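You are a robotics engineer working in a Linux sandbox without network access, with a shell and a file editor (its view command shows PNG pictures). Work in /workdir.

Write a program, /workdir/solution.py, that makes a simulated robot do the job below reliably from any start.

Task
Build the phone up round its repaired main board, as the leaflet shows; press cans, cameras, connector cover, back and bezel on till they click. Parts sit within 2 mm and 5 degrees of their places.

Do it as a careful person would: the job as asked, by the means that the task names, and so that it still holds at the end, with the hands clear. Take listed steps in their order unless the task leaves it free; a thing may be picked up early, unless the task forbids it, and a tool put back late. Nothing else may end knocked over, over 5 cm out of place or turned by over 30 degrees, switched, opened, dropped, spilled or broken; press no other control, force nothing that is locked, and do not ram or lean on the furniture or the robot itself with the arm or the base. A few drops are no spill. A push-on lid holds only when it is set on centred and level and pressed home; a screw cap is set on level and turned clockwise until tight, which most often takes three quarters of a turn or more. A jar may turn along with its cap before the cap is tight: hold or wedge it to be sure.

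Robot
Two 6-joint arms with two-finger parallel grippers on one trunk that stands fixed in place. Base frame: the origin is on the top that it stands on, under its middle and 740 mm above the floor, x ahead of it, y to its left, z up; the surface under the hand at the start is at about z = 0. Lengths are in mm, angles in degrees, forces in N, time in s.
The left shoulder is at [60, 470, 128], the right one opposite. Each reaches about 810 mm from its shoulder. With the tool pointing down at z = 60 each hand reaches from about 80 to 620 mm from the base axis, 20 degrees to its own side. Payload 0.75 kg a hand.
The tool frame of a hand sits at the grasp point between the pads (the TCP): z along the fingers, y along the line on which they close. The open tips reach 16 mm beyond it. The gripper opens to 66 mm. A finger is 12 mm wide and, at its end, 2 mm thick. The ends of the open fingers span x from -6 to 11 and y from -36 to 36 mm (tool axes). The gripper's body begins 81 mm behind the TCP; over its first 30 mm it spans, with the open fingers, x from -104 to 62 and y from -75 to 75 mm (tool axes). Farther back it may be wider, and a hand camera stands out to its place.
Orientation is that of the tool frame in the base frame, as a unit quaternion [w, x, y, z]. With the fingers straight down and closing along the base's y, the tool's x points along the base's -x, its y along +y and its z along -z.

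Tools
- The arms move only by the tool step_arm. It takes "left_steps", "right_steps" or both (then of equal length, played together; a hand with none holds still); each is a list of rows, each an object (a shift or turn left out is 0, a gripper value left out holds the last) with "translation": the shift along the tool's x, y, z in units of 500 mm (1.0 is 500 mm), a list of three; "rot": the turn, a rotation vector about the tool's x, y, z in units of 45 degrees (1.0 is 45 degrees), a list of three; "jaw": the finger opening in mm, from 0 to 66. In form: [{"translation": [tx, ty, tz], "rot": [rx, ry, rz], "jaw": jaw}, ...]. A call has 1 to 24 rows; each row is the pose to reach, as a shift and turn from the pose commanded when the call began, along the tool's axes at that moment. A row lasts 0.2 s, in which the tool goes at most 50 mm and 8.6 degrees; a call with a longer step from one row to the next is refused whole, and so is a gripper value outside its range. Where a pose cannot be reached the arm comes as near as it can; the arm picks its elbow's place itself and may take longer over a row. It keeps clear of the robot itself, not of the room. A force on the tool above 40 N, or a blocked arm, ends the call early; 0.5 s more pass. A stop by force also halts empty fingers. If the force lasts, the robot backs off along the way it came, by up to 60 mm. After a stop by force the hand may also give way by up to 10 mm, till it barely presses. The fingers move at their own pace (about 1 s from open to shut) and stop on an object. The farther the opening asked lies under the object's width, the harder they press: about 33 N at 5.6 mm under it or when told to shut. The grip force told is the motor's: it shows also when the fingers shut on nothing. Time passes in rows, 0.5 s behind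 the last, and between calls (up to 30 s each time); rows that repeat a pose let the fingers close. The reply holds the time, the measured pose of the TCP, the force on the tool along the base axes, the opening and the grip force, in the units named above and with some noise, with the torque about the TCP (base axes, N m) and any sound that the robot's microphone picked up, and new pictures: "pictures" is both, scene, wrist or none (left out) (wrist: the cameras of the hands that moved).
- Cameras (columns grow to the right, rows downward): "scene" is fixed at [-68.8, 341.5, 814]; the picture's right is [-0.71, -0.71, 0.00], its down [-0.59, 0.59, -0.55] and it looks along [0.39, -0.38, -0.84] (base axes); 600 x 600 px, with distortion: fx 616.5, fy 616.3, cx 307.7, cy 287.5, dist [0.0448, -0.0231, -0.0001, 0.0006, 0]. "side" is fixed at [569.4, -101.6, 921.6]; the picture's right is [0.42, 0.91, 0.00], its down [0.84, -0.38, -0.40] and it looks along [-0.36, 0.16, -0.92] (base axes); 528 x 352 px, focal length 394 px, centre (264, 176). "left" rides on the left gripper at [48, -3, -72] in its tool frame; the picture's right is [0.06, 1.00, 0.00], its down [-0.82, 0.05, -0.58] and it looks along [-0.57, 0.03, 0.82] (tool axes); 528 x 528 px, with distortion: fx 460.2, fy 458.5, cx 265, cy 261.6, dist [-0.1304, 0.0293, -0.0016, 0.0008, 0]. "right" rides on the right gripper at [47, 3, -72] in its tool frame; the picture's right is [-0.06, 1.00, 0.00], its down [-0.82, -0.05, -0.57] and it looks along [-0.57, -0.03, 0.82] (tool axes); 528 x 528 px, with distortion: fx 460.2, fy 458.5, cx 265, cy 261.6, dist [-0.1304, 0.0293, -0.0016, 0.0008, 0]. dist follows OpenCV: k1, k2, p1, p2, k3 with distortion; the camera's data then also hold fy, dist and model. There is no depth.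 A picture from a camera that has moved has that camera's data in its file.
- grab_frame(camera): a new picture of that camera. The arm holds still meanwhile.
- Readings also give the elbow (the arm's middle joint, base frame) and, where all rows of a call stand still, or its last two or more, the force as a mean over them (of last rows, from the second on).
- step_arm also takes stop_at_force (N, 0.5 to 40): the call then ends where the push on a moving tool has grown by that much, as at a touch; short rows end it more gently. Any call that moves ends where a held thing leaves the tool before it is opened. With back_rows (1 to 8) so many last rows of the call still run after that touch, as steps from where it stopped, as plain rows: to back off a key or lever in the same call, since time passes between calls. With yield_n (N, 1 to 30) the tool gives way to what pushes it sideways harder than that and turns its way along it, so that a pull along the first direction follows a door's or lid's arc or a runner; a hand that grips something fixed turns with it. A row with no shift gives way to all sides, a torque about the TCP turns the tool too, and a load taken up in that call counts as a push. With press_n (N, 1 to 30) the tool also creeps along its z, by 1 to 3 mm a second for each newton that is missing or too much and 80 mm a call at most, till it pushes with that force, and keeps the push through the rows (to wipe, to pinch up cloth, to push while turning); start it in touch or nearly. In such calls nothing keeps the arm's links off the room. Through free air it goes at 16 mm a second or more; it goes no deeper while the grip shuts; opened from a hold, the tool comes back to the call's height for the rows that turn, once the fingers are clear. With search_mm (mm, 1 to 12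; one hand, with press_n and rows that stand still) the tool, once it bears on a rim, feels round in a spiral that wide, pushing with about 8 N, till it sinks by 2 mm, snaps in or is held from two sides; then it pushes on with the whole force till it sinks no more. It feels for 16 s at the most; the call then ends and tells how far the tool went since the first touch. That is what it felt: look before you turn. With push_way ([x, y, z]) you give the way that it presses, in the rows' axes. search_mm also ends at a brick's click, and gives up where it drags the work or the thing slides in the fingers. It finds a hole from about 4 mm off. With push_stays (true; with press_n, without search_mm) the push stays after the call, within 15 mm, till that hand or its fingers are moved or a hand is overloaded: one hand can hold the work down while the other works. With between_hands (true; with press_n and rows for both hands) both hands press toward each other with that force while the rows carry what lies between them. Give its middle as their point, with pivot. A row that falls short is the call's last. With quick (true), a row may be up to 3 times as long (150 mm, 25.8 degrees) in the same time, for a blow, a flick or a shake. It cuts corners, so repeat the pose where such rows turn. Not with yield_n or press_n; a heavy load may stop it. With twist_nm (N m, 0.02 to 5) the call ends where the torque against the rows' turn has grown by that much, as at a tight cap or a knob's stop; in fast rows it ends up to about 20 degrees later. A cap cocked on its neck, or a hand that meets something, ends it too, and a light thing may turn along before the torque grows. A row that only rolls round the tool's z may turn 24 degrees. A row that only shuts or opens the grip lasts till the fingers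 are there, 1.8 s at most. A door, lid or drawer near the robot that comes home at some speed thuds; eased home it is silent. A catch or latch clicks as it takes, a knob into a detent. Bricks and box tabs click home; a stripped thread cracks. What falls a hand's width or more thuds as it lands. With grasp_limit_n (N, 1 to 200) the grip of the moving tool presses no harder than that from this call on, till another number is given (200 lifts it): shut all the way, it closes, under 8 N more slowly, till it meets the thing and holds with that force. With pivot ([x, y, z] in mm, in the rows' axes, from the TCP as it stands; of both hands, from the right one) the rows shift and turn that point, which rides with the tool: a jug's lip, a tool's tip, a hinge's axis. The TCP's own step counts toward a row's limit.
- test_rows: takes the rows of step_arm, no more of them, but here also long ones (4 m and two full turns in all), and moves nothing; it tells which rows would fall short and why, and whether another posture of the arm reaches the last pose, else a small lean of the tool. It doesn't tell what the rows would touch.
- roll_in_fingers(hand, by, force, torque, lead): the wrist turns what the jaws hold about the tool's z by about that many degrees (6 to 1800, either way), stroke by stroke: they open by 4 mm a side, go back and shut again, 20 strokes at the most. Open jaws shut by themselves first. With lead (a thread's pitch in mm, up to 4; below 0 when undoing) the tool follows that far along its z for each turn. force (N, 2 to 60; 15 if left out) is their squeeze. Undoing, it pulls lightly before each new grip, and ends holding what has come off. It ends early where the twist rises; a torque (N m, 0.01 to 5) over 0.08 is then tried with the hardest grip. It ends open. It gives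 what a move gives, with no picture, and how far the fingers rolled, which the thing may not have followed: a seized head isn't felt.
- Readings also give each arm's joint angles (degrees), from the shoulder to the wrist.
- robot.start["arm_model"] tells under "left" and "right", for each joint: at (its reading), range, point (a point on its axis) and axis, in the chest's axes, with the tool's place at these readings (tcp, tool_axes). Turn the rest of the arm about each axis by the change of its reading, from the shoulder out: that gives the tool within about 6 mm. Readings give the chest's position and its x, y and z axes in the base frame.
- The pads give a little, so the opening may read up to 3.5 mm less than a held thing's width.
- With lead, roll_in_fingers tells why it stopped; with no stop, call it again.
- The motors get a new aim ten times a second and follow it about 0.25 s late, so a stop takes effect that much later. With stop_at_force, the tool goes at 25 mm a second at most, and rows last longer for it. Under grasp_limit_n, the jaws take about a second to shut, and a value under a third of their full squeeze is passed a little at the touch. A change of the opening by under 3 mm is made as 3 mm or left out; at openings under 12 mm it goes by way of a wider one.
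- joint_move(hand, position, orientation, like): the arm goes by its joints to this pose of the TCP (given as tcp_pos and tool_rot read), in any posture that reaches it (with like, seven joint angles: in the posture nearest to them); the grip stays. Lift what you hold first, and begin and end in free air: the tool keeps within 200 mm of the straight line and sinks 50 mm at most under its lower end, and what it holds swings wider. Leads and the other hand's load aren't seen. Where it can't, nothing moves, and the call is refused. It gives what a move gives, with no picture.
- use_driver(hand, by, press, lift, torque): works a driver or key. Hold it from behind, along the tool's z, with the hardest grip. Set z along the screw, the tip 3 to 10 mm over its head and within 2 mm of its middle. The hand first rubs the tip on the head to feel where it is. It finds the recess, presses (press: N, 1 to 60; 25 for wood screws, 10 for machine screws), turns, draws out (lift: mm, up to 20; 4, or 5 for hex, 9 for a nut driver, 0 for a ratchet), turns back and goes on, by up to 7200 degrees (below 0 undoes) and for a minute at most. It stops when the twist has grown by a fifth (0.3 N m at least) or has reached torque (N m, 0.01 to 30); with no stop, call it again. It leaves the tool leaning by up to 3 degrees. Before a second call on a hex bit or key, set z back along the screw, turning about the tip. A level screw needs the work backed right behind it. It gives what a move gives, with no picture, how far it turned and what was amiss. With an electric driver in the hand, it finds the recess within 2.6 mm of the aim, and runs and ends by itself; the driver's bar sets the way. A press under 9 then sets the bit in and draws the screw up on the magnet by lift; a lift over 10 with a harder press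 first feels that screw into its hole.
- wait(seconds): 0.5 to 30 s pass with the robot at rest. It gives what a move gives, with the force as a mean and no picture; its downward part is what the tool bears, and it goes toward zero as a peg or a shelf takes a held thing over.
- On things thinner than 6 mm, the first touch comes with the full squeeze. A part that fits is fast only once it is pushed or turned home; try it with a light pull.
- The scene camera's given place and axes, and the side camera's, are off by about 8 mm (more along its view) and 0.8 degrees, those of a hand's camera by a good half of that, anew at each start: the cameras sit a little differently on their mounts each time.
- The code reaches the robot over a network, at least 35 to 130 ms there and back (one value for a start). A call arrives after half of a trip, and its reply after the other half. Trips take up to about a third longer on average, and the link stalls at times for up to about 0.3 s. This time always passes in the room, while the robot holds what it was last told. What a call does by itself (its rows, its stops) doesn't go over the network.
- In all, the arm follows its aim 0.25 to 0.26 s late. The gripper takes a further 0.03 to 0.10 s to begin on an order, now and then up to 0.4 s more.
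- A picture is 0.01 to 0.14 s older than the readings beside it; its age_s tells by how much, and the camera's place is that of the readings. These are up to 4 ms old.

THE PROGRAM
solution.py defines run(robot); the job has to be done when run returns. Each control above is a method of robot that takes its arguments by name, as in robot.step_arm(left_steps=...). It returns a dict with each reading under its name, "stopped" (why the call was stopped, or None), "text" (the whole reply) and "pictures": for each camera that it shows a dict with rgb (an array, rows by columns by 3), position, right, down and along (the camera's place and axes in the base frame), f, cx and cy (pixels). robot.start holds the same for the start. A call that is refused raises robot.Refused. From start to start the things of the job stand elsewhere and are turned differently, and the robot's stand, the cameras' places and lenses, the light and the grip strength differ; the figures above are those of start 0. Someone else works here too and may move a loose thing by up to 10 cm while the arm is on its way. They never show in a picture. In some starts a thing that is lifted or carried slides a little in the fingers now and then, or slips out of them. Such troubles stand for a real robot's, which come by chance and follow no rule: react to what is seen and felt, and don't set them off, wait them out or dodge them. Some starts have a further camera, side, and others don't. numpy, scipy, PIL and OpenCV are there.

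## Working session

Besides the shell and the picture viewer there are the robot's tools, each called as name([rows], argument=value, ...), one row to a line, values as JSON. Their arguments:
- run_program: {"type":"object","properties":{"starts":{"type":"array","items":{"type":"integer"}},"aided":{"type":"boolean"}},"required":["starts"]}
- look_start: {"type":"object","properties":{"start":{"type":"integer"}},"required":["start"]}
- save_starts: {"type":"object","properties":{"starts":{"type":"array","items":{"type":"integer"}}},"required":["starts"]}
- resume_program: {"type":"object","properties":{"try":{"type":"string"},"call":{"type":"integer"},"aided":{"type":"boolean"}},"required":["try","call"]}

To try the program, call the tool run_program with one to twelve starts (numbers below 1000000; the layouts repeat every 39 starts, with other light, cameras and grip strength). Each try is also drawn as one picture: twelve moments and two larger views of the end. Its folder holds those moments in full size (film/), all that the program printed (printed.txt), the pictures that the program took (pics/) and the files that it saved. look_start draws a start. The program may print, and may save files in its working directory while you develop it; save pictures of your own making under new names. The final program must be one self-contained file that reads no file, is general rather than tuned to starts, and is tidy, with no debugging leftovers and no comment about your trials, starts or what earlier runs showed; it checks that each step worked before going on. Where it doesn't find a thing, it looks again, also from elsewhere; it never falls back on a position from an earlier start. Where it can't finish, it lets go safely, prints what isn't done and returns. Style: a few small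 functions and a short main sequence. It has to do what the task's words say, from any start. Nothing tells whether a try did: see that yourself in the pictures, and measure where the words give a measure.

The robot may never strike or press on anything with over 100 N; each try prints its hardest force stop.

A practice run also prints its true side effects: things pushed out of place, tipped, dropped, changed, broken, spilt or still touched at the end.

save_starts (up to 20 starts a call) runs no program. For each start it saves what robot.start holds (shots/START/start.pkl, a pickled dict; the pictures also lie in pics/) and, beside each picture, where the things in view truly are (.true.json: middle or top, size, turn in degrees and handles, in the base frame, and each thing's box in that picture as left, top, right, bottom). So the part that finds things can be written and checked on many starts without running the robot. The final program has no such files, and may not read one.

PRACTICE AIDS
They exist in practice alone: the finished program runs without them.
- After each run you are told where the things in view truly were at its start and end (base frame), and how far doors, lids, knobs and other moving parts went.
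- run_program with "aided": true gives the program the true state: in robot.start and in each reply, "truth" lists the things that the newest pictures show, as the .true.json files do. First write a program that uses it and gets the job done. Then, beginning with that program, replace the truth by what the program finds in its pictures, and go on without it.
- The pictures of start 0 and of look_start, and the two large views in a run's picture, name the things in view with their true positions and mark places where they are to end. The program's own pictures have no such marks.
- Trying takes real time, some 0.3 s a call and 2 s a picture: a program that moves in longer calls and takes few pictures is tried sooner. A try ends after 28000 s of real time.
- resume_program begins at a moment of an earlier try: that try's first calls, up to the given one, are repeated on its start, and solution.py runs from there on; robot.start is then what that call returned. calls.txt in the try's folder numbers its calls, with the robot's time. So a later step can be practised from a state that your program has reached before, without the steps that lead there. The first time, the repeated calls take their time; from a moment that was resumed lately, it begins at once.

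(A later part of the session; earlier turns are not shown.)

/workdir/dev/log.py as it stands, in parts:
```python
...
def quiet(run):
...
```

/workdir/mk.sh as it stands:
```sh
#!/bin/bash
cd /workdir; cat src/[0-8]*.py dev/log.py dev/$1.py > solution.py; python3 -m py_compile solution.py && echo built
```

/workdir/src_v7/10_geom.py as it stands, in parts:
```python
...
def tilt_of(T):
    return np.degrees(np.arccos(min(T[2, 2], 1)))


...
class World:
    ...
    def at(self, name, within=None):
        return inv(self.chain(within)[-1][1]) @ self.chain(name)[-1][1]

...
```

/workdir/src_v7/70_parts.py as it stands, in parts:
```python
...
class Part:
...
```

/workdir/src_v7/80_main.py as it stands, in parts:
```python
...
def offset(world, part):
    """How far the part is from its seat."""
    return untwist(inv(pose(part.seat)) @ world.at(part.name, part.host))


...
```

run_program(starts=[73,74,75,76,77,110,108,101,78,88,90,99])

```text
start 73: the program ran to its end; ended at 1408 s after 884 calls; force stops 0; side effects: none; picture: runs/052_start73/film.png
truly, at the start (base frame, mm): repaired main board middle [193.0, 200.0, 16.0], turned -87.0 degrees; phone earpiece middle [318.0, 124.0, 15.0], turned -87.0 degrees; coin motor middle [198.0, 121.0, 15.0], turned -87.0 degrees; loudspeaker box middle [368.0, 215.0, 16.0], turned -87.0 degrees; small charging board middle [372.0, 145.0, 15.0], turned -87.0 degrees; flat phone battery middle [196.0, -206.0, 15.0], turned -112.0 degrees; charging coil plate middle [271.0, -235.0, 13.0], turned -112.0 degrees; sim card carrier middle [354.0, -255.0, 15.0], turned -112.0 degrees; large shield can middle [258.0, 214.0, 14.0], turned -87.0 degrees; small shield can middle [260.0, 169.0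, 14.0], turned -87.0 degrees; connector cover middle [263.0, 121.0, 14.0], turned -87.0 degrees; large camera middle [313.0, 217.0, 15.0], turned -87.0 degrees; small camera middle [315.0, 172.0, 15.0], turned -87.0 degrees; teal phone back middle [208.0, -312.0, 14.0], turned -112.0 degrees; camera bezel middle [333.0, -324.0, 14.0], turned -112.0 degrees; open phone frame middle [308.0, -50.0, 27.0], turned -90.0 degrees
truly, at the end (base frame, mm): repaired main board middle [349.0, -51.0, 28.0], turned -90.0 degrees; coin motor middle [265.0, -33.0, 27.0], turned -90.0 degrees; loudspeaker box middle [246.0, -33.0, 28.0], turned -90.0 degrees; small charging board middle [247.0, -62.0, 27.0], turned -90.0 degrees; flat phone battery middle [301.0, -50.0, 27.0], turned -91.0 degrees; charging coil plate middle [301.0, -51.0, 30.0], turned -90.0 degrees; sim card carrier middle [265.0, -69.0, 27.0], turned -90.0 degrees; large shield can middle [354.0, -52.0, 27.0], turned -90.0 degrees; small shield can middle [345.0, -71.0, 27.0], turned -90.0 degrees; connector cover middle [335.0, -52.0, 27.0], turned -90.0 degrees; large camera middle [358.0, -32.0, 28.0], turned -90.0 degrees; teal phone back middle [308.0, -50.0, 32.0], turned -90.0 degrees; camera bezel middle [349.0, -31.0, 34.0], turned -90.0 degrees; wide parts board middle [252.0, -282.0, 7.0], turned -112.0 degrees; black spacer middle [293.0, -527.0, 10.0], turned -90.0 degrees; thumb nut middle [341.0, -527.0, 12.0], turned -90.0 degrees
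The phone is built up.

start 74: the program ran to its end; ended at 1426 s after 947 calls; force stops 0; side effects: none; picture: runs/052_start74/film.png
truly, at the start (base frame, mm): repaired main board middle [247.0, 247.0, 16.0], turned -121.0 degrees; phone earpiece middle [306.0, 113.0, 15.0], turned -121.0 degrees; coin motor middle [205.0, 178.0, 15.0], turned -121.0 degrees; loudspeaker box middle [399.0, 160.0, 16.0], turned -121.0 degrees; small charging board middle [363.0, 100.0, 15.0], turned -121.0 degrees; flat phone battery middle [180.0, -215.0, 15.0], turned -71.0 degrees; charging coil plate middle [256.0, -190.0, 13.0], turned -71.0 degrees; sim card carrier middle [332.0, -151.0, 15.0], turned -71.0 degrees; large shield can middle [307.0, 221.0, 14.0], turned -121.0 degrees; small shield can middle [284.0, 183.0, 14.0], turned -121.0 degrees; connector cover middle [259.0, 142.0, 14.0], turned -121.0 degrees; large camera middle [355.0, 193.0, 15.0], turned -121.0 degrees; small camera middle [331.0, 154.0, 15.0], turned -121.0 degrees; teal phone back middle [258.0, -289.0, 14.0], turned -71.0 degrees; camera bezel middle [360.0, -218.0, 14.0], turned -71.0 degrees; open phone frame middle [308.0, -50.0, 27.0], turned -90.0 degrees
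truly, at the end (base frame, mm): repaired main board middle [349.0, -50.0, 28.0], turned -90.0 degrees; coin motor middle [265.0, -33.0, 27.0], turned -91.0 degrees; loudspeaker box middle [247.0, -32.0, 28.0], turned -90.0 degrees; small charging board middle [247.0, -62.0, 27.0], turned -90.0 degrees; flat phone battery middle [301.0, -50.0, 27.0], turned -90.0 degrees; charging coil plate middle [301.0, -50.0, 30.0], turned -90.0 degrees; sim card carrier middle [265.0, -70.0, 27.0], turned -90.0 degrees; large shield can middle [354.0, -51.0, 27.0], turned -89.0 degrees; small shield can middle [345.0, -70.0, 27.0], turned -89.0 degrees; connector cover middle [335.0, -51.0, 27.0], turned -89.0 degrees; large camera middle [358.0, -31.0, 28.0], turned -91.0 degrees; teal phone back middle [308.0, -50.0, 32.0], turned -90.0 degrees; camera bezel middle [349.0, -31.0, 34.0], turned -90.0 degrees; wide parts board middle [272.0, -237.0, 7.0], turned -71.0 degrees; black spacer middle [293.0, -527.0, 10.0], turned -90.0 degrees; thumb nut middle [341.0, -527.0, 12.0], turned -90.0 degrees
The phone is built up.

start 75: the program ran to its end; ended at 1649 s after 1060 calls; force stops 0; side effects: none; picture: runs/052_start75/film.png
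truly, at the start (base frame, mm): repaired main board middle [268.0, 154.0, 16.0], turned -95.0 degrees; phone earpiece middle [380.0, 60.0, 15.0], turned -95.0 degrees; coin motor middle [261.0, 74.0, 15.0], turned -95.0 degrees; loudspeaker box middle [443.0, 143.0, 16.0], turned -95.0 degrees; small charging board middle [437.0, 73.0, 15.0], turned -95.0 degrees; flat phone battery middle [282.0, -199.0, 15.0], turned -110.0 degrees; charging coil plate middle [357.0, -226.0, 13.0], turned -110.0 degrees; sim card carrier middle [441.0, -244.0, 15.0], turned -110.0 degrees; large shield can middle [334.0, 158.0, 14.0], turned -95.0 degrees; small shield can middle [330.0, 113.0, 14.0], turned -95.0 degrees; connector cover middle [325.0, 65.0, 14.0], turned -95.0 degrees; large camera middle [389.0, 153.0, 15.0], turned -95.0 degrees; small camera middle [385.0, 108.0, 15.0], turned -95.0 degrees; teal phone back middle [296.0, -306.0, 14.0], turned -110.0 degrees; camera bezel middle [421.0, -313.0, 14.0], turned -110.0 degrees; open phone frame middle [358.0, -50.0, 27.0], turned -90.0 degrees
truly, at the end (base frame, mm): repaired main board middle [399.0, -51.0, 28.0], turned -90.0 degrees; coin motor middle [315.0, -33.0, 27.0], turned -90.0 degrees; loudspeaker box middle [297.0, -33.0, 28.0], turned -88.0 degrees; small charging board middle [296.0, -62.0, 27.0], turned -89.0 degrees; flat phone battery middle [351.0, -50.0, 27.0], turned -90.0 degrees; charging coil plate middle [352.0, -49.0, 30.0], turned -90.0 degrees; sim card carrier middle [315.0, -69.0, 27.0], turned -90.0 degrees; large shield can middle [404.0, -52.0, 27.0], turned -90.0 degrees; small shield can middle [395.0, -71.0, 27.0], turned -90.0 degrees; connector cover middle [385.0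, -52.0, 27.0], turned -90.0 degrees; large camera middle [408.0, -32.0, 28.0], turned -90.0 degrees; teal phone back middle [358.0, -50.0, 32.0], turned -90.0 degrees; camera bezel middle [400.0, -31.0, 34.0], turned -90.0 degrees; wide parts board middle [340.0, -273.0, 7.0], turned -110.0 degrees; black spacer middle [343.0, -527.0, 10.0], turned -90.0 degrees; small heat pad middle [275.0, -553.0, 10.0], turned -90.0 degrees
regrip charging board 18.0 [-1.01 -0.11  1.55]
BAD placed coil plate on battery [ 1.61 -0.1   0.15  0.1  -1.3  -2.17]
The phone is built up.

start 76: the program ran to its end; ended at 1365 s after 880 calls; force stops 0; side effects: none; picture: runs/052_start76/film.png
truly, at the start (base frame, mm): repaired main board middle [250.0, 222.0, 16.0], turned -119.0 degrees; phone earpiece middle [315.0, 92.0, 15.0], turned -119.0 degrees; coin motor middle [211.0, 152.0, 15.0], turned -119.0 degrees; loudspeaker box middle [405.0, 142.0, 16.0], turned -119.0 degrees; small charging board middle [371.0, 81.0, 15.0], turned -119.0 degrees; flat phone battery middle [229.0, -231.0, 15.0], turned -75.0 degrees; charging coil plate middle [306.0, -209.0, 13.0], turned -75.0 degrees; sim card carrier middle [385.0, -175.0, 15.0], turned -75.0 degrees; large shield can middle [311.0, 200.0, 14.0], turned -119.0 degrees; small shield can middle [290.0, 160.0, 14.0], turned -119.0 degrees; connector cover middle [266.0, 118.0, 14.0], turned -119.0 degrees; large camera middle [359.0, 173.0, 15.0], turned -119.0 degrees; small camera middle [338.0, 134.0, 15.0], turned -119.0 degrees; teal phone back middle [302.0, -309.0, 14.0], turned -75.0 degrees; camera bezel middle [409.0, -244.0, 14.0], turned -75.0 degrees; open phone frame middle [308.0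, -50.0, 27.0], turned -90.0 degrees
truly, at the end (base frame, mm): repaired main board middle [348.0, -51.0, 28.0], turned -90.0 degrees; coin motor middle [266.0, -33.0, 27.0], turned -90.0 degrees; loudspeaker box middle [246.0, -33.0, 28.0], turned -92.0 degrees; small charging board middle [247.0, -62.0, 27.0], turned -90.0 degrees; flat phone battery middle [301.0, -50.0, 27.0], turned -90.0 degrees; charging coil plate middle [301.0, -51.0, 30.0], turned -90.0 degrees; sim card carrier middle [266.0, -69.0, 27.0], turned -90.0 degrees; large shield can middle [353.0, -52.0, 27.0], turned -89.0 degrees; teal phone back middle [308.0, -50.0, 32.0], turned -90.0 degrees; camera bezel middle [350.0, -31.0, 34.0], turned -90.0 degrees; wide parts board middle [319.0, -258.0, 7.0], turned -75.0 degrees; black spacer middle [293.0, -527.0, 10.0], turned -90.0 degrees; thumb nut middle [341.0, -527.0, 12.0], turned -90.0 degrees; small heat pad middle [225.0, -553.0, 10.0], turned -90.0 degrees; black spacer middle [293.0, -572.0, 10.0], turned -90.0 degrees; thumb nut middle [341.0, -572.0, 12.0], turned -90.0 degrees
BAD placed small can on main board [-0.27 -0.49  0.13 -0.41  0.01  4.14]
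The phone is built up.

start 77: the program ran to its end; ended at 1457 s after 925 calls; force stops 0; side effects: none; picture: runs/052_start77/film.png
truly, at the start (base frame, mm): repaired main board middle [204.0, 130.0, 16.0], turned -58.0 degrees; phone earpiece middle [350.0, 123.0, 15.0], turned -58.0 degrees; coin motor middle [246.0, 62.0, 15.0], turned -58.0 degrees; loudspeaker box middle [350.0, 227.0, 16.0], turned -58.0 degrees; small charging board middle [387.0, 167.0, 15.0], turned -58.0 degrees; flat phone battery middle [195.0, -213.0, 15.0], turned -87.0 degrees; charging coil plate middle [275.0, -209.0, 13.0], turned -87.0 degrees; sim card carrier middle [359.0, -193.0, 15.0], turned -87.0 degrees; large shield can middle [254.0, 173.0, 14.0], turned -58.0 degrees; small shield can middle [277.0, 135.0, 14.0], turned -58.0 degrees; connector cover middle [303.0, 94.0, 14.0], turned -58.0 degrees; large camera middle [301.0, 202.0, 15.0], turned -58.0 degrees; small camera middle [324.0, 164.0, 15.0], turned -58.0 degrees; teal phone back middle [249.0, -306.0, 14.0], turned -87.0 degrees; camera bezel middle [368.0, -265.0, 14.0], turned -87.0 degrees; open phone frame middle [308.0, -50.0, 27.0], turned -90.0 degrees
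truly, at the end (base frame, mm): repaired main board middle [348.0, -51.0, 28.0], turned -90.0 degrees; coin motor middle [265.0, -33.0, 27.0], turned -119.0 degrees; loudspeaker box middle [246.0, -33.0, 28.0], turned -90.0 degrees; small charging board middle [246.0, -62.0, 27.0], turned -91.0 degrees; flat phone battery middle [301.0, -51.0, 27.0], turned -90.0 degrees; charging coil plate middle [301.0, -51.0, 30.0], turned -90.0 degrees; sim card carrier middle [265.0, -70.0, 27.0], turned -91.0 degrees; large shield can middle [353.0, -52.0, 27.0], turned -90.0 degrees; connector cover middle [335.0, -52.0, 27.0], turned -89.0 degrees; teal phone back middle [308.0, -50.0, 32.0], turned -90.0 degrees; camera bezel middle [349.0, -31.0, 34.0], turned -90.0 degrees; wide parts board middle [277.0, -259.0, 7.0], turned -87.0 degrees; black spacer middle [293.0, -527.0, 10.0], turned -90.0 degrees; thumb nut middle [341.0, -527.0, 12.0], turned -90.0 degrees; small heat pad middle [225.0, -553.0, 10.0], turned -90.0 degrees; black spacer middle [293.0, -572.0, 10.0], turned -90.0 degrees
The phone is built up.

start 110: the program ran to its end; ended at 1303 s after 838 calls; force stops 0; side effects: none; picture: runs/052_start110/film.png
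truly, at the start (base frame, mm): repaired main board middle [152.0, 257.0, 16.0], turned -116.0 degrees; phone earpiece middle [223.0, 130.0, 15.0], turned -116.0 degrees; coin motor middle [117.0, 185.0, 15.0], turned -116.0 degrees; loudspeaker box middle [311.0, 184.0, 16.0], turned -116.0 degrees; small charging board middle [280.0, 122.0, 15.0], turned -116.0 degrees; flat phone battery middle [144.0, -135.0, 15.0], turned -82.0 degrees; charging coil plate middle [223.0, -124.0, 13.0], turned -82.0 degrees; sim card carrier middle [306.0, -100.0, 15.0], turned -82.0 degrees; large shield can middle [215.0, 237.0, 14.0], turned -116.0 degrees; small shield can middle [195.0, 197.0, 14.0], turned -116.0 degrees; connector cover middle [174.0, 154.0, 14.0], turned -116.0 degrees; large camera middle [264.0, 213.0, 15.0], turned -116.0 degrees; small camera middle [244.0, 173.0, 15.0], turned -116.0 degrees; teal phone back middle [206.0, -222.0, 14.0], turned -82.0 degrees; camera bezel middle [320.0, -171.0, 14.0], turned -82.0 degrees; open phone frame middle [308.0, 0.0, 27.0], turned -90.0 degrees
truly, at the end (base frame, mm): repaired main board middle [348.0, 0.0, 28.0], turned -90.0 degrees; loudspeaker box middle [247.0, 18.0, 28.0], turned -90.0 degrees; small charging board middle [247.0, -12.0, 27.0], turned -89.0 degrees; flat phone battery middle [301.0, 0.0, 27.0], turned -90.0 degrees; charging coil plate middle [301.0, 0.0, 30.0], turned -90.0 degrees; sim card carrier middle [266.0, -20.0, 27.0], turned -90.0 degrees; large shield can middle [353.0, -1.0, 27.0], turned -90.0 degrees; teal phone back middle [308.0, 0.0, 32.0], turned -90.0 degrees; camera bezel middle [349.0, 19.0, 34.0], turned -90.0 degrees; black spacer middle [293.0, -477.0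, 10.0], turned -90.0 degrees; thumb nut middle [341.0, -477.0, 12.0], turned -90.0 degrees; small heat pad middle [225.0, -503.0, 10.0], turned -90.0 degrees; black spacer middle [293.0, -522.0, 10.0], turned -90.0 degrees; thumb nut middle [341.0, -522.0, 12.0], turned -90.0 degrees; clamp parts board middle [323.0, -545.0, 7.0], turned -90.0 degrees; black spacer middle [293.0, -567.0, 10.0], turned -90.0 degrees
regrip SIM carrier 14.7 [ 1.05 -0.01  0.18]
The phone is built up.

start 108: the program ran to its end; ended at 1448 s after 934 calls; force stops 0; side effects: none; picture: runs/052_start108/film.png
truly, at the start (base frame, mm): repaired main board middle [180.0, 172.0, 16.0], turned -90.0 degrees; phone earpiece middle [299.0, 88.0, 15.0], turned -90.0 degrees; coin motor middle [179.0, 92.0, 15.0], turned -90.0 degrees; loudspeaker box middle [355.0, 176.0, 16.0], turned -90.0 degrees; small charging board middle [354.0, 106.0, 15.0], turned -90.0 degrees; flat phone battery middle [126.0, -196.0, 15.0], turned -86.0 degrees; charging coil plate middle [206.0, -190.0, 13.0], turned -86.0 degrees; sim card carrier middle [290.0, -172.0, 15.0], turned -86.0 degrees; large shield can middle [245.0, 182.0, 14.0], turned -90.0 degrees; small shield can middle [245.0, 137.0, 14.0], turned -90.0 degrees; connector cover middle [244.0, 89.0, 14.0], turned -90.0 degrees; large camera middle [300.0, 181.0, 15.0], turned -90.0 degrees; small camera middle [300.0, 136.0, 15.0], turned -90.0 degrees; teal phone back middle [183.0, -287.0, 14.0], turned -86.0 degrees; camera bezel middle [300.0, -243.0, 14.0], turned -86.0 degrees; open phone frame middle [308.0, -50.0, 27.0], turned -90.0 degrees
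truly, at the end (base frame, mm): repaired main board middle [348.0, -51.0, 28.0], turned -90.0 degrees; coin motor middle [266.0, -34.0, 27.0], turned -89.0 degrees; loudspeaker box middle [247.0, -33.0, 28.0], turned -90.0 degrees; small charging board middle [247.0, -63.0, 27.0], turned -91.0 degrees; flat phone battery middle [302.0, -50.0, 27.0], turned -90.0 degrees; charging coil plate middle [302.0, -51.0, 30.0], turned -90.0 degrees; sim card carrier middle [265.0, -70.0, 27.0], turned -90.0 degrees; large shield can middle [353.0, -52.0, 27.0], turned -90.0 degrees; teal phone back middle [308.0, -50.0, 32.0], turned -90.0 degrees; camera bezel middle [349.0, -32.0, 34.0], turned -90.0 degrees; wide parts board middle [211.0, -239.0, 7.0], turned -86.0 degrees; black spacer middle [293.0, -527.0, 10.0], turned -90.0 degrees; thumb nut middle [341.0, -527.0, 12.0], turned -90.0 degrees; small heat pad middle [225.0, -553.0, 10.0], turned -90.0 degrees; black spacer middle [293.0, -572.0, 10.0], turned -90.0 degrees; thumb nut middle [341.0, -572.0, 12.0], turned -90.0 degrees
SIM carrier: stopped in row 1 (right hand): the held thing left the tool
confirm SIM carrier True [ 293. -170.   13.] -> [ 290.5 -170.4   13.1] tilt 0 t=1102
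The phone is built up.

start 101: the program ran to its end; ended at 1408 s after 912 calls; force stops 0; side effects: none; picture: runs/052_start101/film.png
truly, at the start (base frame, mm): repaired main board middle [169.0, 203.0, 16.0], turned -108.0 degrees; phone earpiece middle [258.0, 88.0, 15.0], turned -108.0 degrees; coin motor middle [145.0, 127.0, 15.0], turned -108.0 degrees; loudspeaker box middle [338.0, 155.0, 16.0], turned -108.0 degrees; small charging board middle [316.0, 88.0, 15.0], turned -108.0 degrees; flat phone battery middle [259.0, -178.0, 15.0], turned -93.0 degrees; charging coil plate middle [339.0, -182.0, 13.0], turned -93.0 degrees; sim card carrier middle [424.0, -174.0, 15.0], turned -93.0 degrees; large shield can middle [234.0, 193.0, 14.0], turned -108.0 degrees; small shield can middle [221.0, 150.0, 14.0], turned -108.0 degrees; connector cover middle [206.0, 105.0, 14.0], turned -108.0 degrees; large camera middle [287.0, 176.0, 15.0], turned -108.0 degrees; small camera middle [273.0, 133.0, 15.0], turned -108.0 degrees; teal phone back middle [304.0, -275.0, 14.0], turned -93.0 degrees; camera bezel middle [426.0, -246.0, 14.0], turned -93.0 degrees; open phone frame middle [358.0, -50.0, 27.0], turned -90.0 degrees
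truly, at the end (base frame, mm): repaired main board middle [398.0, -50.0, 28.0], turned -90.0 degrees; coin motor middle [315.0, -33.0, 27.0], turned -90.0 degrees; loudspeaker box middle [296.0, -32.0, 28.0], turned -89.0 degrees; small charging board middle [296.0, -63.0, 27.0], turned -90.0 degrees; flat phone battery middle [351.0, -50.0, 27.0], turned -90.0 degrees; charging coil plate middle [351.0, -50.0, 30.0], turned -90.0 degrees; sim card carrier middle [315.0, -70.0, 27.0], turned -90.0 degrees; large shield can middle [403.0, -51.0, 27.0], turned -91.0 degrees; small shield can middle [394.0, -70.0, 27.0], turned -89.0 degrees; large camera middle [407.0, -31.0, 28.0], turned -90.0 degrees; teal phone back middle [358.0, -50.0, 32.0], turned -90.0 degrees; camera bezel middle [399.0, -31.0, 34.0], turned -90.0 degrees; wide parts board middle [337.0, -232.0, 7.0], turned -93.0 degrees; black spacer middle [343.0, -527.0, 10.0], turned -90.0 degrees; small heat pad middle [275.0, -553.0, 10.0], turned -90.0 degrees; small parts board middle [240.0, 144.0, 7.0], turned -108.0 degrees
The phone is built up.

start 78: the program ran to its end; ended at 1393 s after 922 calls; force stops 0; side effects: none; picture: runs/052_start78/film.png
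truly, at the start (base frame, mm): repaired main board middle [275.0, 220.0, 16.0], turned -103.0 degrees; phone earpiece middle [374.0, 113.0, 15.0], turned -103.0 degrees; coin motor middle [258.0, 142.0, 15.0], turned -103.0 degrees; loudspeaker box middle [447.0, 187.0, 16.0], turned -103.0 degrees; small charging board middle [432.0, 119.0, 15.0], turned -103.0 degrees; flat phone battery middle [218.0, -147.0, 15.0], turned -110.0 degrees; charging coil plate middle [293.0, -174.0, 13.0], turned -110.0 degrees; sim card carrier middle [377.0, -191.0, 15.0], turned -110.0 degrees; large shield can middle [341.0, 216.0, 14.0], turned -103.0 degrees; small shield can middle [331.0, 172.0, 14.0], turned -103.0 degrees; connector cover middle [321.0, 125.0, 14.0], turned -103.0 degrees; large camera middle [395.0, 204.0, 15.0], turned -103.0 degrees; small camera middle [385.0, 160.0, 15.0], turned -103.0 degrees; teal phone back middle [233.0, -253.0, 14.0], turned -110.0 degrees; camera bezel middle [358.0, -261.0, 14.0], turned -110.0 degrees; open phone frame middle [358.0, 0.0, 27.0], turned -90.0 degrees
truly, at the end (base frame, mm): repaired main board middle [399.0, 1.0, 28.0], turned -90.0 degrees; loudspeaker box middle [297.0, 18.0, 28.0], turned -91.0 degrees; small charging board middle [297.0, -12.0, 27.0], turned -90.0 degrees; flat phone battery middle [351.0, 1.0, 27.0], turned -90.0 degrees; charging coil plate middle [351.0, 1.0, 30.0], turned -89.0 degrees; large shield can middle [404.0, 0.0, 27.0], turned -89.0 degrees; small shield can middle [395.0, -19.0, 27.0], turned -90.0 degrees; large camera middle [408.0, 20.0, 28.0], turned -90.0 degrees; teal phone back middle [358.0, 0.0, 32.0], turned -90.0 degrees; camera bezel middle [399.0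, 19.0, 34.0], turned -93.0 degrees; small heat pad middle [275.0, -503.0, 10.0], turned -90.0 degrees; black spacer middle [343.0, -477.0, 10.0], turned -90.0 degrees; thumb nut middle [391.0, -477.0, 12.0], turned -90.0 degrees; black spacer middle [343.0, -522.0, 10.0], turned -90.0 degrees; wide parts board middle [276.0, -221.0, 7.0], turned -110.0 degrees; thumb nut middle [391.0, -522.0, 12.0], turned -90.0 degrees
regrip charging board 18.0 [-0.08  0.03  0.35]
The phone is built up.

start 88: the program ran to its end; ended at 1440 s after 925 calls; force stops 0; side effects: none; picture: runs/052_start88/film.png
truly, at the start (base frame, mm): repaired main board middle [238.0, 176.0, 16.0], turned -78.0 degrees; phone earpiece middle [373.0, 120.0, 15.0], turned -78.0 degrees; coin motor middle [255.0, 98.0, 15.0], turned -78.0 degrees; loudspeaker box middle [408.0, 217.0, 16.0], turned -78.0 degrees; small charging board middle [423.0, 149.0, 15.0], turned -78.0 degrees; flat phone battery middle [246.0, -150.0, 15.0], turned -82.0 degrees; charging coil plate middle [325.0, -139.0, 13.0], turned -82.0 degrees; sim card carrier middle [408.0, -116.0, 15.0], turned -82.0 degrees; large shield can middle [300.0, 199.0, 14.0], turned -78.0 degrees; small shield can middle [309.0, 155.0, 14.0], turned -78.0 degrees; connector cover middle [319.0, 108.0, 14.0], turned -78.0 degrees; large camera middle [353.0, 211.0, 15.0], turned -78.0 degrees; small camera middle [363.0, 167.0, 15.0], turned -78.0 degrees; teal phone back middle [308.0, -238.0, 14.0], turned -82.0 degrees; camera bezel middle [422.0, -187.0, 14.0], turned -82.0 degrees; open phone frame middle [358.0, 0.0, 27.0], turned -90.0 degrees
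truly, at the end (base frame, mm): repaired main board middle [398.0, 1.0, 28.0], turned -90.0 degrees; loudspeaker box middle [297.0, 18.0, 28.0], turned -90.0 degrees; small charging board middle [296.0, -12.0, 27.0], turned -89.0 degrees; flat phone battery middle [351.0, 0.0, 27.0], turned -90.0 degrees; charging coil plate middle [351.0, 0.0, 30.0], turned -90.0 degrees; sim card carrier middle [315.0, -19.0, 27.0], turned -90.0 degrees; large shield can middle [403.0, 0.0, 27.0], turned -90.0 degrees; teal phone back middle [358.0, 0.0, 32.0], turned -90.0 degrees; camera bezel middle [399.0, 19.0, 34.0], turned -90.0 degrees; small heat pad middle [275.0, -503.0, 10.0], turned -90.0 degrees; black spacer middle [343.0, -477.0, 10.0], turned -90.0 degrees; thumb nut middle [391.0, -477.0, 12.0], turned -90.0 degrees; black spacer middle [343.0, -522.0, 10.0], turned -90.0 degrees; thumb nut middle [391.0, -522.0, 12.0], turned -90.0 degrees; black spacer middle [343.0, -567.0, 10.0], turned -90.0 degrees; customer mainboard middle [276.0, -593.0, 15.0], turned -90.0 degrees
The phone is built up.

start 90: the program ran to its end; ended at 1374 s after 884 calls; force stops 0; side effects: none; picture: runs/052_start90/film.png
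truly, at the start (base frame, mm): repaired main board middle [213.0, 243.0, 16.0], turned -105.0 degrees; phone earpiece middle [308.0, 132.0, 15.0], turned -105.0 degrees; coin motor middle [192.0, 166.0, 15.0], turned -105.0 degrees; loudspeaker box middle [383.0, 204.0, 16.0], turned -105.0 degrees; small charging board middle [366.0, 136.0, 15.0], turned -105.0 degrees; flat phone battery middle [181.0, -140.0, 15.0], turned -81.0 degrees; charging coil plate middle [260.0, -127.0, 13.0], turned -81.0 degrees; sim card carrier middle [342.0, -102.0, 15.0], turned -81.0 degrees; large shield can middle [278.0, 236.0, 14.0], turned -105.0 degrees; small shield can middle [267.0, 193.0, 14.0], turned -105.0 degrees; connector cover middle [255.0, 146.0, 14.0], turned -105.0 degrees; large camera middle [331.0, 222.0, 15.0], turned -105.0 degrees; small camera middle [320.0, 179.0, 15.0], turned -105.0 degrees; teal phone back middle [245.0, -226.0, 14.0], turned -81.0 degrees; camera bezel middle [358.0, -172.0, 14.0], turned -81.0 degrees; open phone frame middle [358.0, 0.0, 27.0], turned -90.0 degrees
truly, at the end (base frame, mm): repaired main board middle [398.0, 1.0, 28.0], turned -90.0 degrees; loudspeaker box middle [296.0, 18.0, 28.0], turned -90.0 degrees; small charging board middle [297.0, -12.0, 27.0], turned -90.0 degrees; flat phone battery middle [351.0, 1.0, 27.0], turned -90.0 degrees; charging coil plate middle [351.0, 1.0, 30.0], turned -90.0 degrees; sim card carrier middle [315.0, -20.0, 27.0], turned -90.0 degrees; large shield can middle [403.0, 0.0, 27.0], turned -90.0 degrees; teal phone back middle [358.0, 0.0, 32.0], turned -90.0 degrees; camera bezel middle [399.0, 19.0, 34.0], turned -90.0 degrees; small heat pad middle [275.0, -503.0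, 10.0], turned -90.0 degrees; black spacer middle [343.0, -477.0, 10.0], turned -90.0 degrees; thumb nut middle [391.0, -477.0, 12.0], turned -90.0 degrees; black spacer middle [343.0, -522.0, 10.0], turned -90.0 degrees; small parts board middle [286.0, 188.0, 7.0], turned -105.0 degrees; thumb nut middle [391.0, -522.0, 12.0], turned -90.0 degrees; wide parts board middle [268.0, -176.0, 7.0], turned -81.0 degrees
BAD placed small can on main board [ 0.17 -0.38  0.15 -0.47  0.02  3.8 ]
The phone is built up.

start 99: the program ran to its end; ended at 1453 s after 924 calls; force stops 0; side effects: none; picture: runs/052_start99/film.png
truly, at the start (base frame, mm): repaired main board middle [165.0, 200.0, 16.0], turned -70.0 degrees; phone earpiece middle [307.0, 164.0, 15.0], turned -70.0 degrees; coin motor middle [193.0, 125.0, 15.0], turned -70.0 degrees; loudspeaker box middle [328.0, 265.0, 16.0], turned -70.0 degrees; small charging board middle [352.0, 200.0, 15.0], turned -70.0 degrees; flat phone battery middle [182.0, -208.0, 15.0], turned -57.0 degrees; charging coil plate middle [249.0, -165.0, 13.0], turned -57.0 degrees; sim card carrier middle [314.0, -109.0, 15.0], turned -57.0 degrees; large shield can middle [223.0, 232.0, 14.0], turned -70.0 degrees; small shield can middle [238.0, 190.0, 14.0], turned -70.0 degrees; connector cover middle [255.0, 145.0, 14.0], turned -70.0 degrees; large camera middle [274.0, 251.0, 15.0], turned -70.0 degrees; small camera middle [290.0, 209.0, 15.0], turned -70.0 degrees; teal phone back middle [275.0, -261.0, 14.0], turned -57.0 degrees; camera bezel middle [357.0, -167.0, 14.0], turned -57.0 degrees; open phone frame middle [358.0, 0.0, 27.0], turned -90.0 degrees
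truly, at the end (base frame, mm): repaired main board middle [398.0, 1.0, 28.0], turned -90.0 degrees; loudspeaker box middle [296.0, 18.0, 28.0], turned -90.0 degrees; small charging board middle [297.0, -11.0, 27.0], turned -90.0 degrees; flat phone battery middle [351.0, 0.0, 27.0], turned -90.0 degrees; charging coil plate middle [351.0, 1.0, 30.0], turned -90.0 degrees; sim card carrier middle [315.0, -19.0, 27.0], turned -90.0 degrees; large shield can middle [403.0, 0.0, 27.0], turned -90.0 degrees; teal phone back middle [358.0, 0.0, 32.0], turned -90.0 degrees; camera bezel middle [399.0, 19.0, 34.0], turned -90.0 degrees; small heat pad middle [275.0, -503.0, 10.0], turned -90.0 degrees; black spacer middle [343.0, -477.0, 10.0], turned -90.0 degrees; thumb nut middle [391.0, -477.0, 12.0], turned -90.0 degrees; black spacer middle [343.0, -522.0, 10.0], turned -90.0 degrees; wide parts board middle [276.0, -207.0, 7.0], turned -57.0 degrees; small parts board middle [257.0, 197.0, 7.0], turned -70.0 degrees; thumb nut middle [391.0, -522.0, 12.0], turned -90.0 degrees
charging board: the charging board is not where it should be
confirm charging board True [291. -11.  25.] -> [290.7 -10.6  25.4] tilt 0 t=876
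The phone is built up.
```

```bash
cd /workdir && grep -n -A28 "== pick.*coin motor" runs/052_start77/full.txt | cut -c1-200 | head -70; cat > dev/e37.py <<'E'
PARTS=[Part("coin motor", "frame", (-17, -42.1, 25.1), across=True, depth=3.3)]
_lg=let_go
def let_go(b,part,host,seat):
    print('release',offset(b.world,part),'tips',b.world.at(b.arm.tips,host)[:3,3],'tilt %.0f'%(180-tilt_of(b.world.at(b.arm.tips))),b.arm.opening); _lg(b,part,host,seat); print('lies',offset(b.world,part))
run=quiet(run)
E
./mk.sh e37
```

```text
457:== pick t=700 coin motor left
458-  v081 left mat         n 164 share 0.73 [-0.24 -0.07  0.    0.01  0.03 -0.03] sd [0.85 0.67 0.77 0.14] 0.1s g0
459-  v081 coin motor       n  51 share 0.90 [ 0.08 -0.05 -0.01 -0.    0.01  0.01] sd [1.66 1.66 0.18 2.92] 0.1s g0
460-  v082 left mat         n 118 share 0.69 [-0.06  0.03  0.06  0.    0.01  0.01] sd [0.23 0.18 0.24 0.09] 0.0s g0
461-  v082 coin motor       n  49 share 0.87 [-0.01  0.01 -0.01 -0.    0.01  0.01] sd [0.42 0.41 0.16 3.08] 0.1s g0
462-  settle 8s [ 0.4   0.96 -8.52  0.51  0.3   0.05] -> [-0.38  0.12 -0.92  0.55  0.11  0.24]
463-  settle 7s [-0.39  0.13 -5.92  0.55  0.11  0.24] -> [-0.04 -0.33  0.23  0.31  0.11 -0.24]
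464-  v083 left mat         n  86 share 0.79 [-0.02  0.12 -0.07  0.01  0.01 -0.  ] sd [0.2  0.16 0.22 0.09] 0.0s g0
465-  v083 coin motor       n  42 share 0.95 [ 0.12  0.08  0.01 -0.    0.    0.  ] sd [0.33 0.32 0.15 3.16] 0.1s g1
466-  settle 10s [ 0.27 -0.53  0.14  0.32  0.11 -0.24] -> [-0.03  0.09 -0.23  0.43  0.32 -0.24]
467-== pinch t=738 coin motor left
468-  v084 left mat         n  82 share 0.81 [ 0.01  0.04  0.01  0.01 -0.    0.01] sd [0.19 0.16 0.2  0.08] 0.0s g0
469-  v084 coin motor       n  37 share 0.93 [ 0.36 -0.    0.   -0.01  0.    0.  ] sd [1.23 0.16 0.15 0.51] 0.1s g1
470-  ok held coin motor 8.6 [ 0.8  -0.03 -0.61] tilt 1
471-  v085 left mat         n 166 share 0.60 [ 0.01 -0.01  0.05  0.   -0.    0.01] sd [0.21 0.15 0.21 0.08] 0.0s g0
472-  v085 coin motor       n  25 share 0.91 [-0.    0.   -0.   -0.02  0.03  0.  ] sd [0.15 0.13 0.18 0.59] 0.0s g1
473-== place t=744 coin motor left
474-  v086 jig              n 113 share 0.85 [ 0.16 -0.12  0.04 -0.02 -0.01 -0.01] sd [0.41 0.33 0.52 0.09] 0.1s g0
475-  v086 frame            n 547 share 0.63 [ 0.07 -0.07  0.04  0.01  0.    0.11] sd [0.24 0.23 0.22 0.23] 0.1s g0
476-  v086 frame            n 547 share 0.63 [ 0.04 -0.1   0.02  0.    0.    0.16] sd [0.65 0.64 0.22 0.55] 0.2s g2
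477-  v086 coin motor       n  25 share 0.90 [-0.01  0.   -0.01 -0.01  0.05  0.  ] sd [0.12 0.09 0.17 0.59] 0.0s g2
478-  v087 jig              n 130 share 0.85 [ 0.11 -0.01  0.05 -0.01 -0.    0.01] sd [0.19 0.17 0.24 0.08] 0.0s g0
479-  v087 frame            n 383 share 0.58 [-0.03  0.04  0.03  0.   -0.    0.05] sd [0.13 0.11 0.16 0.13] 0.1s g0
480-  v087 frame            n 383 share 0.61 [-0.1   0.03  0.01  0.01 -0.    0.21] sd [0.61 0.61 0.16 0.52] 0.1s g0
481-  v087 coin motor       n  36 share 0.68 [-0.01  0.   -0.01 -0.01  0.02  0.  ] sd [0.11 0.07 0.17 0.59] 0.0s g0
482-  v087 coin motor       n  36 share 0.67 [ 0.    0.01 -0.15 -0.05  0.29  0.  ] sd [0.23 0.21 1.51 0.77] 0.1s g0
483-  settle 8s [  0.15   0.62 -11.24   0.24   0.03   0.16] -> [-0.76  0.91 -1.8   0.17  0.26 -0.13]
484-  v088 jig              n 122 share 0.80 [-0.02  0.07 -0.02  0.    0.    0.01] sd [0.17 0.15 0.2  0.08] 0.0s g0
485-  v088 frame            n 307 share 0.64 [-0.03 -0.01 -0.    0.01  0.    0.02] sd [0.11 0.09 0.15 0.11] 0.1s g0
built
```

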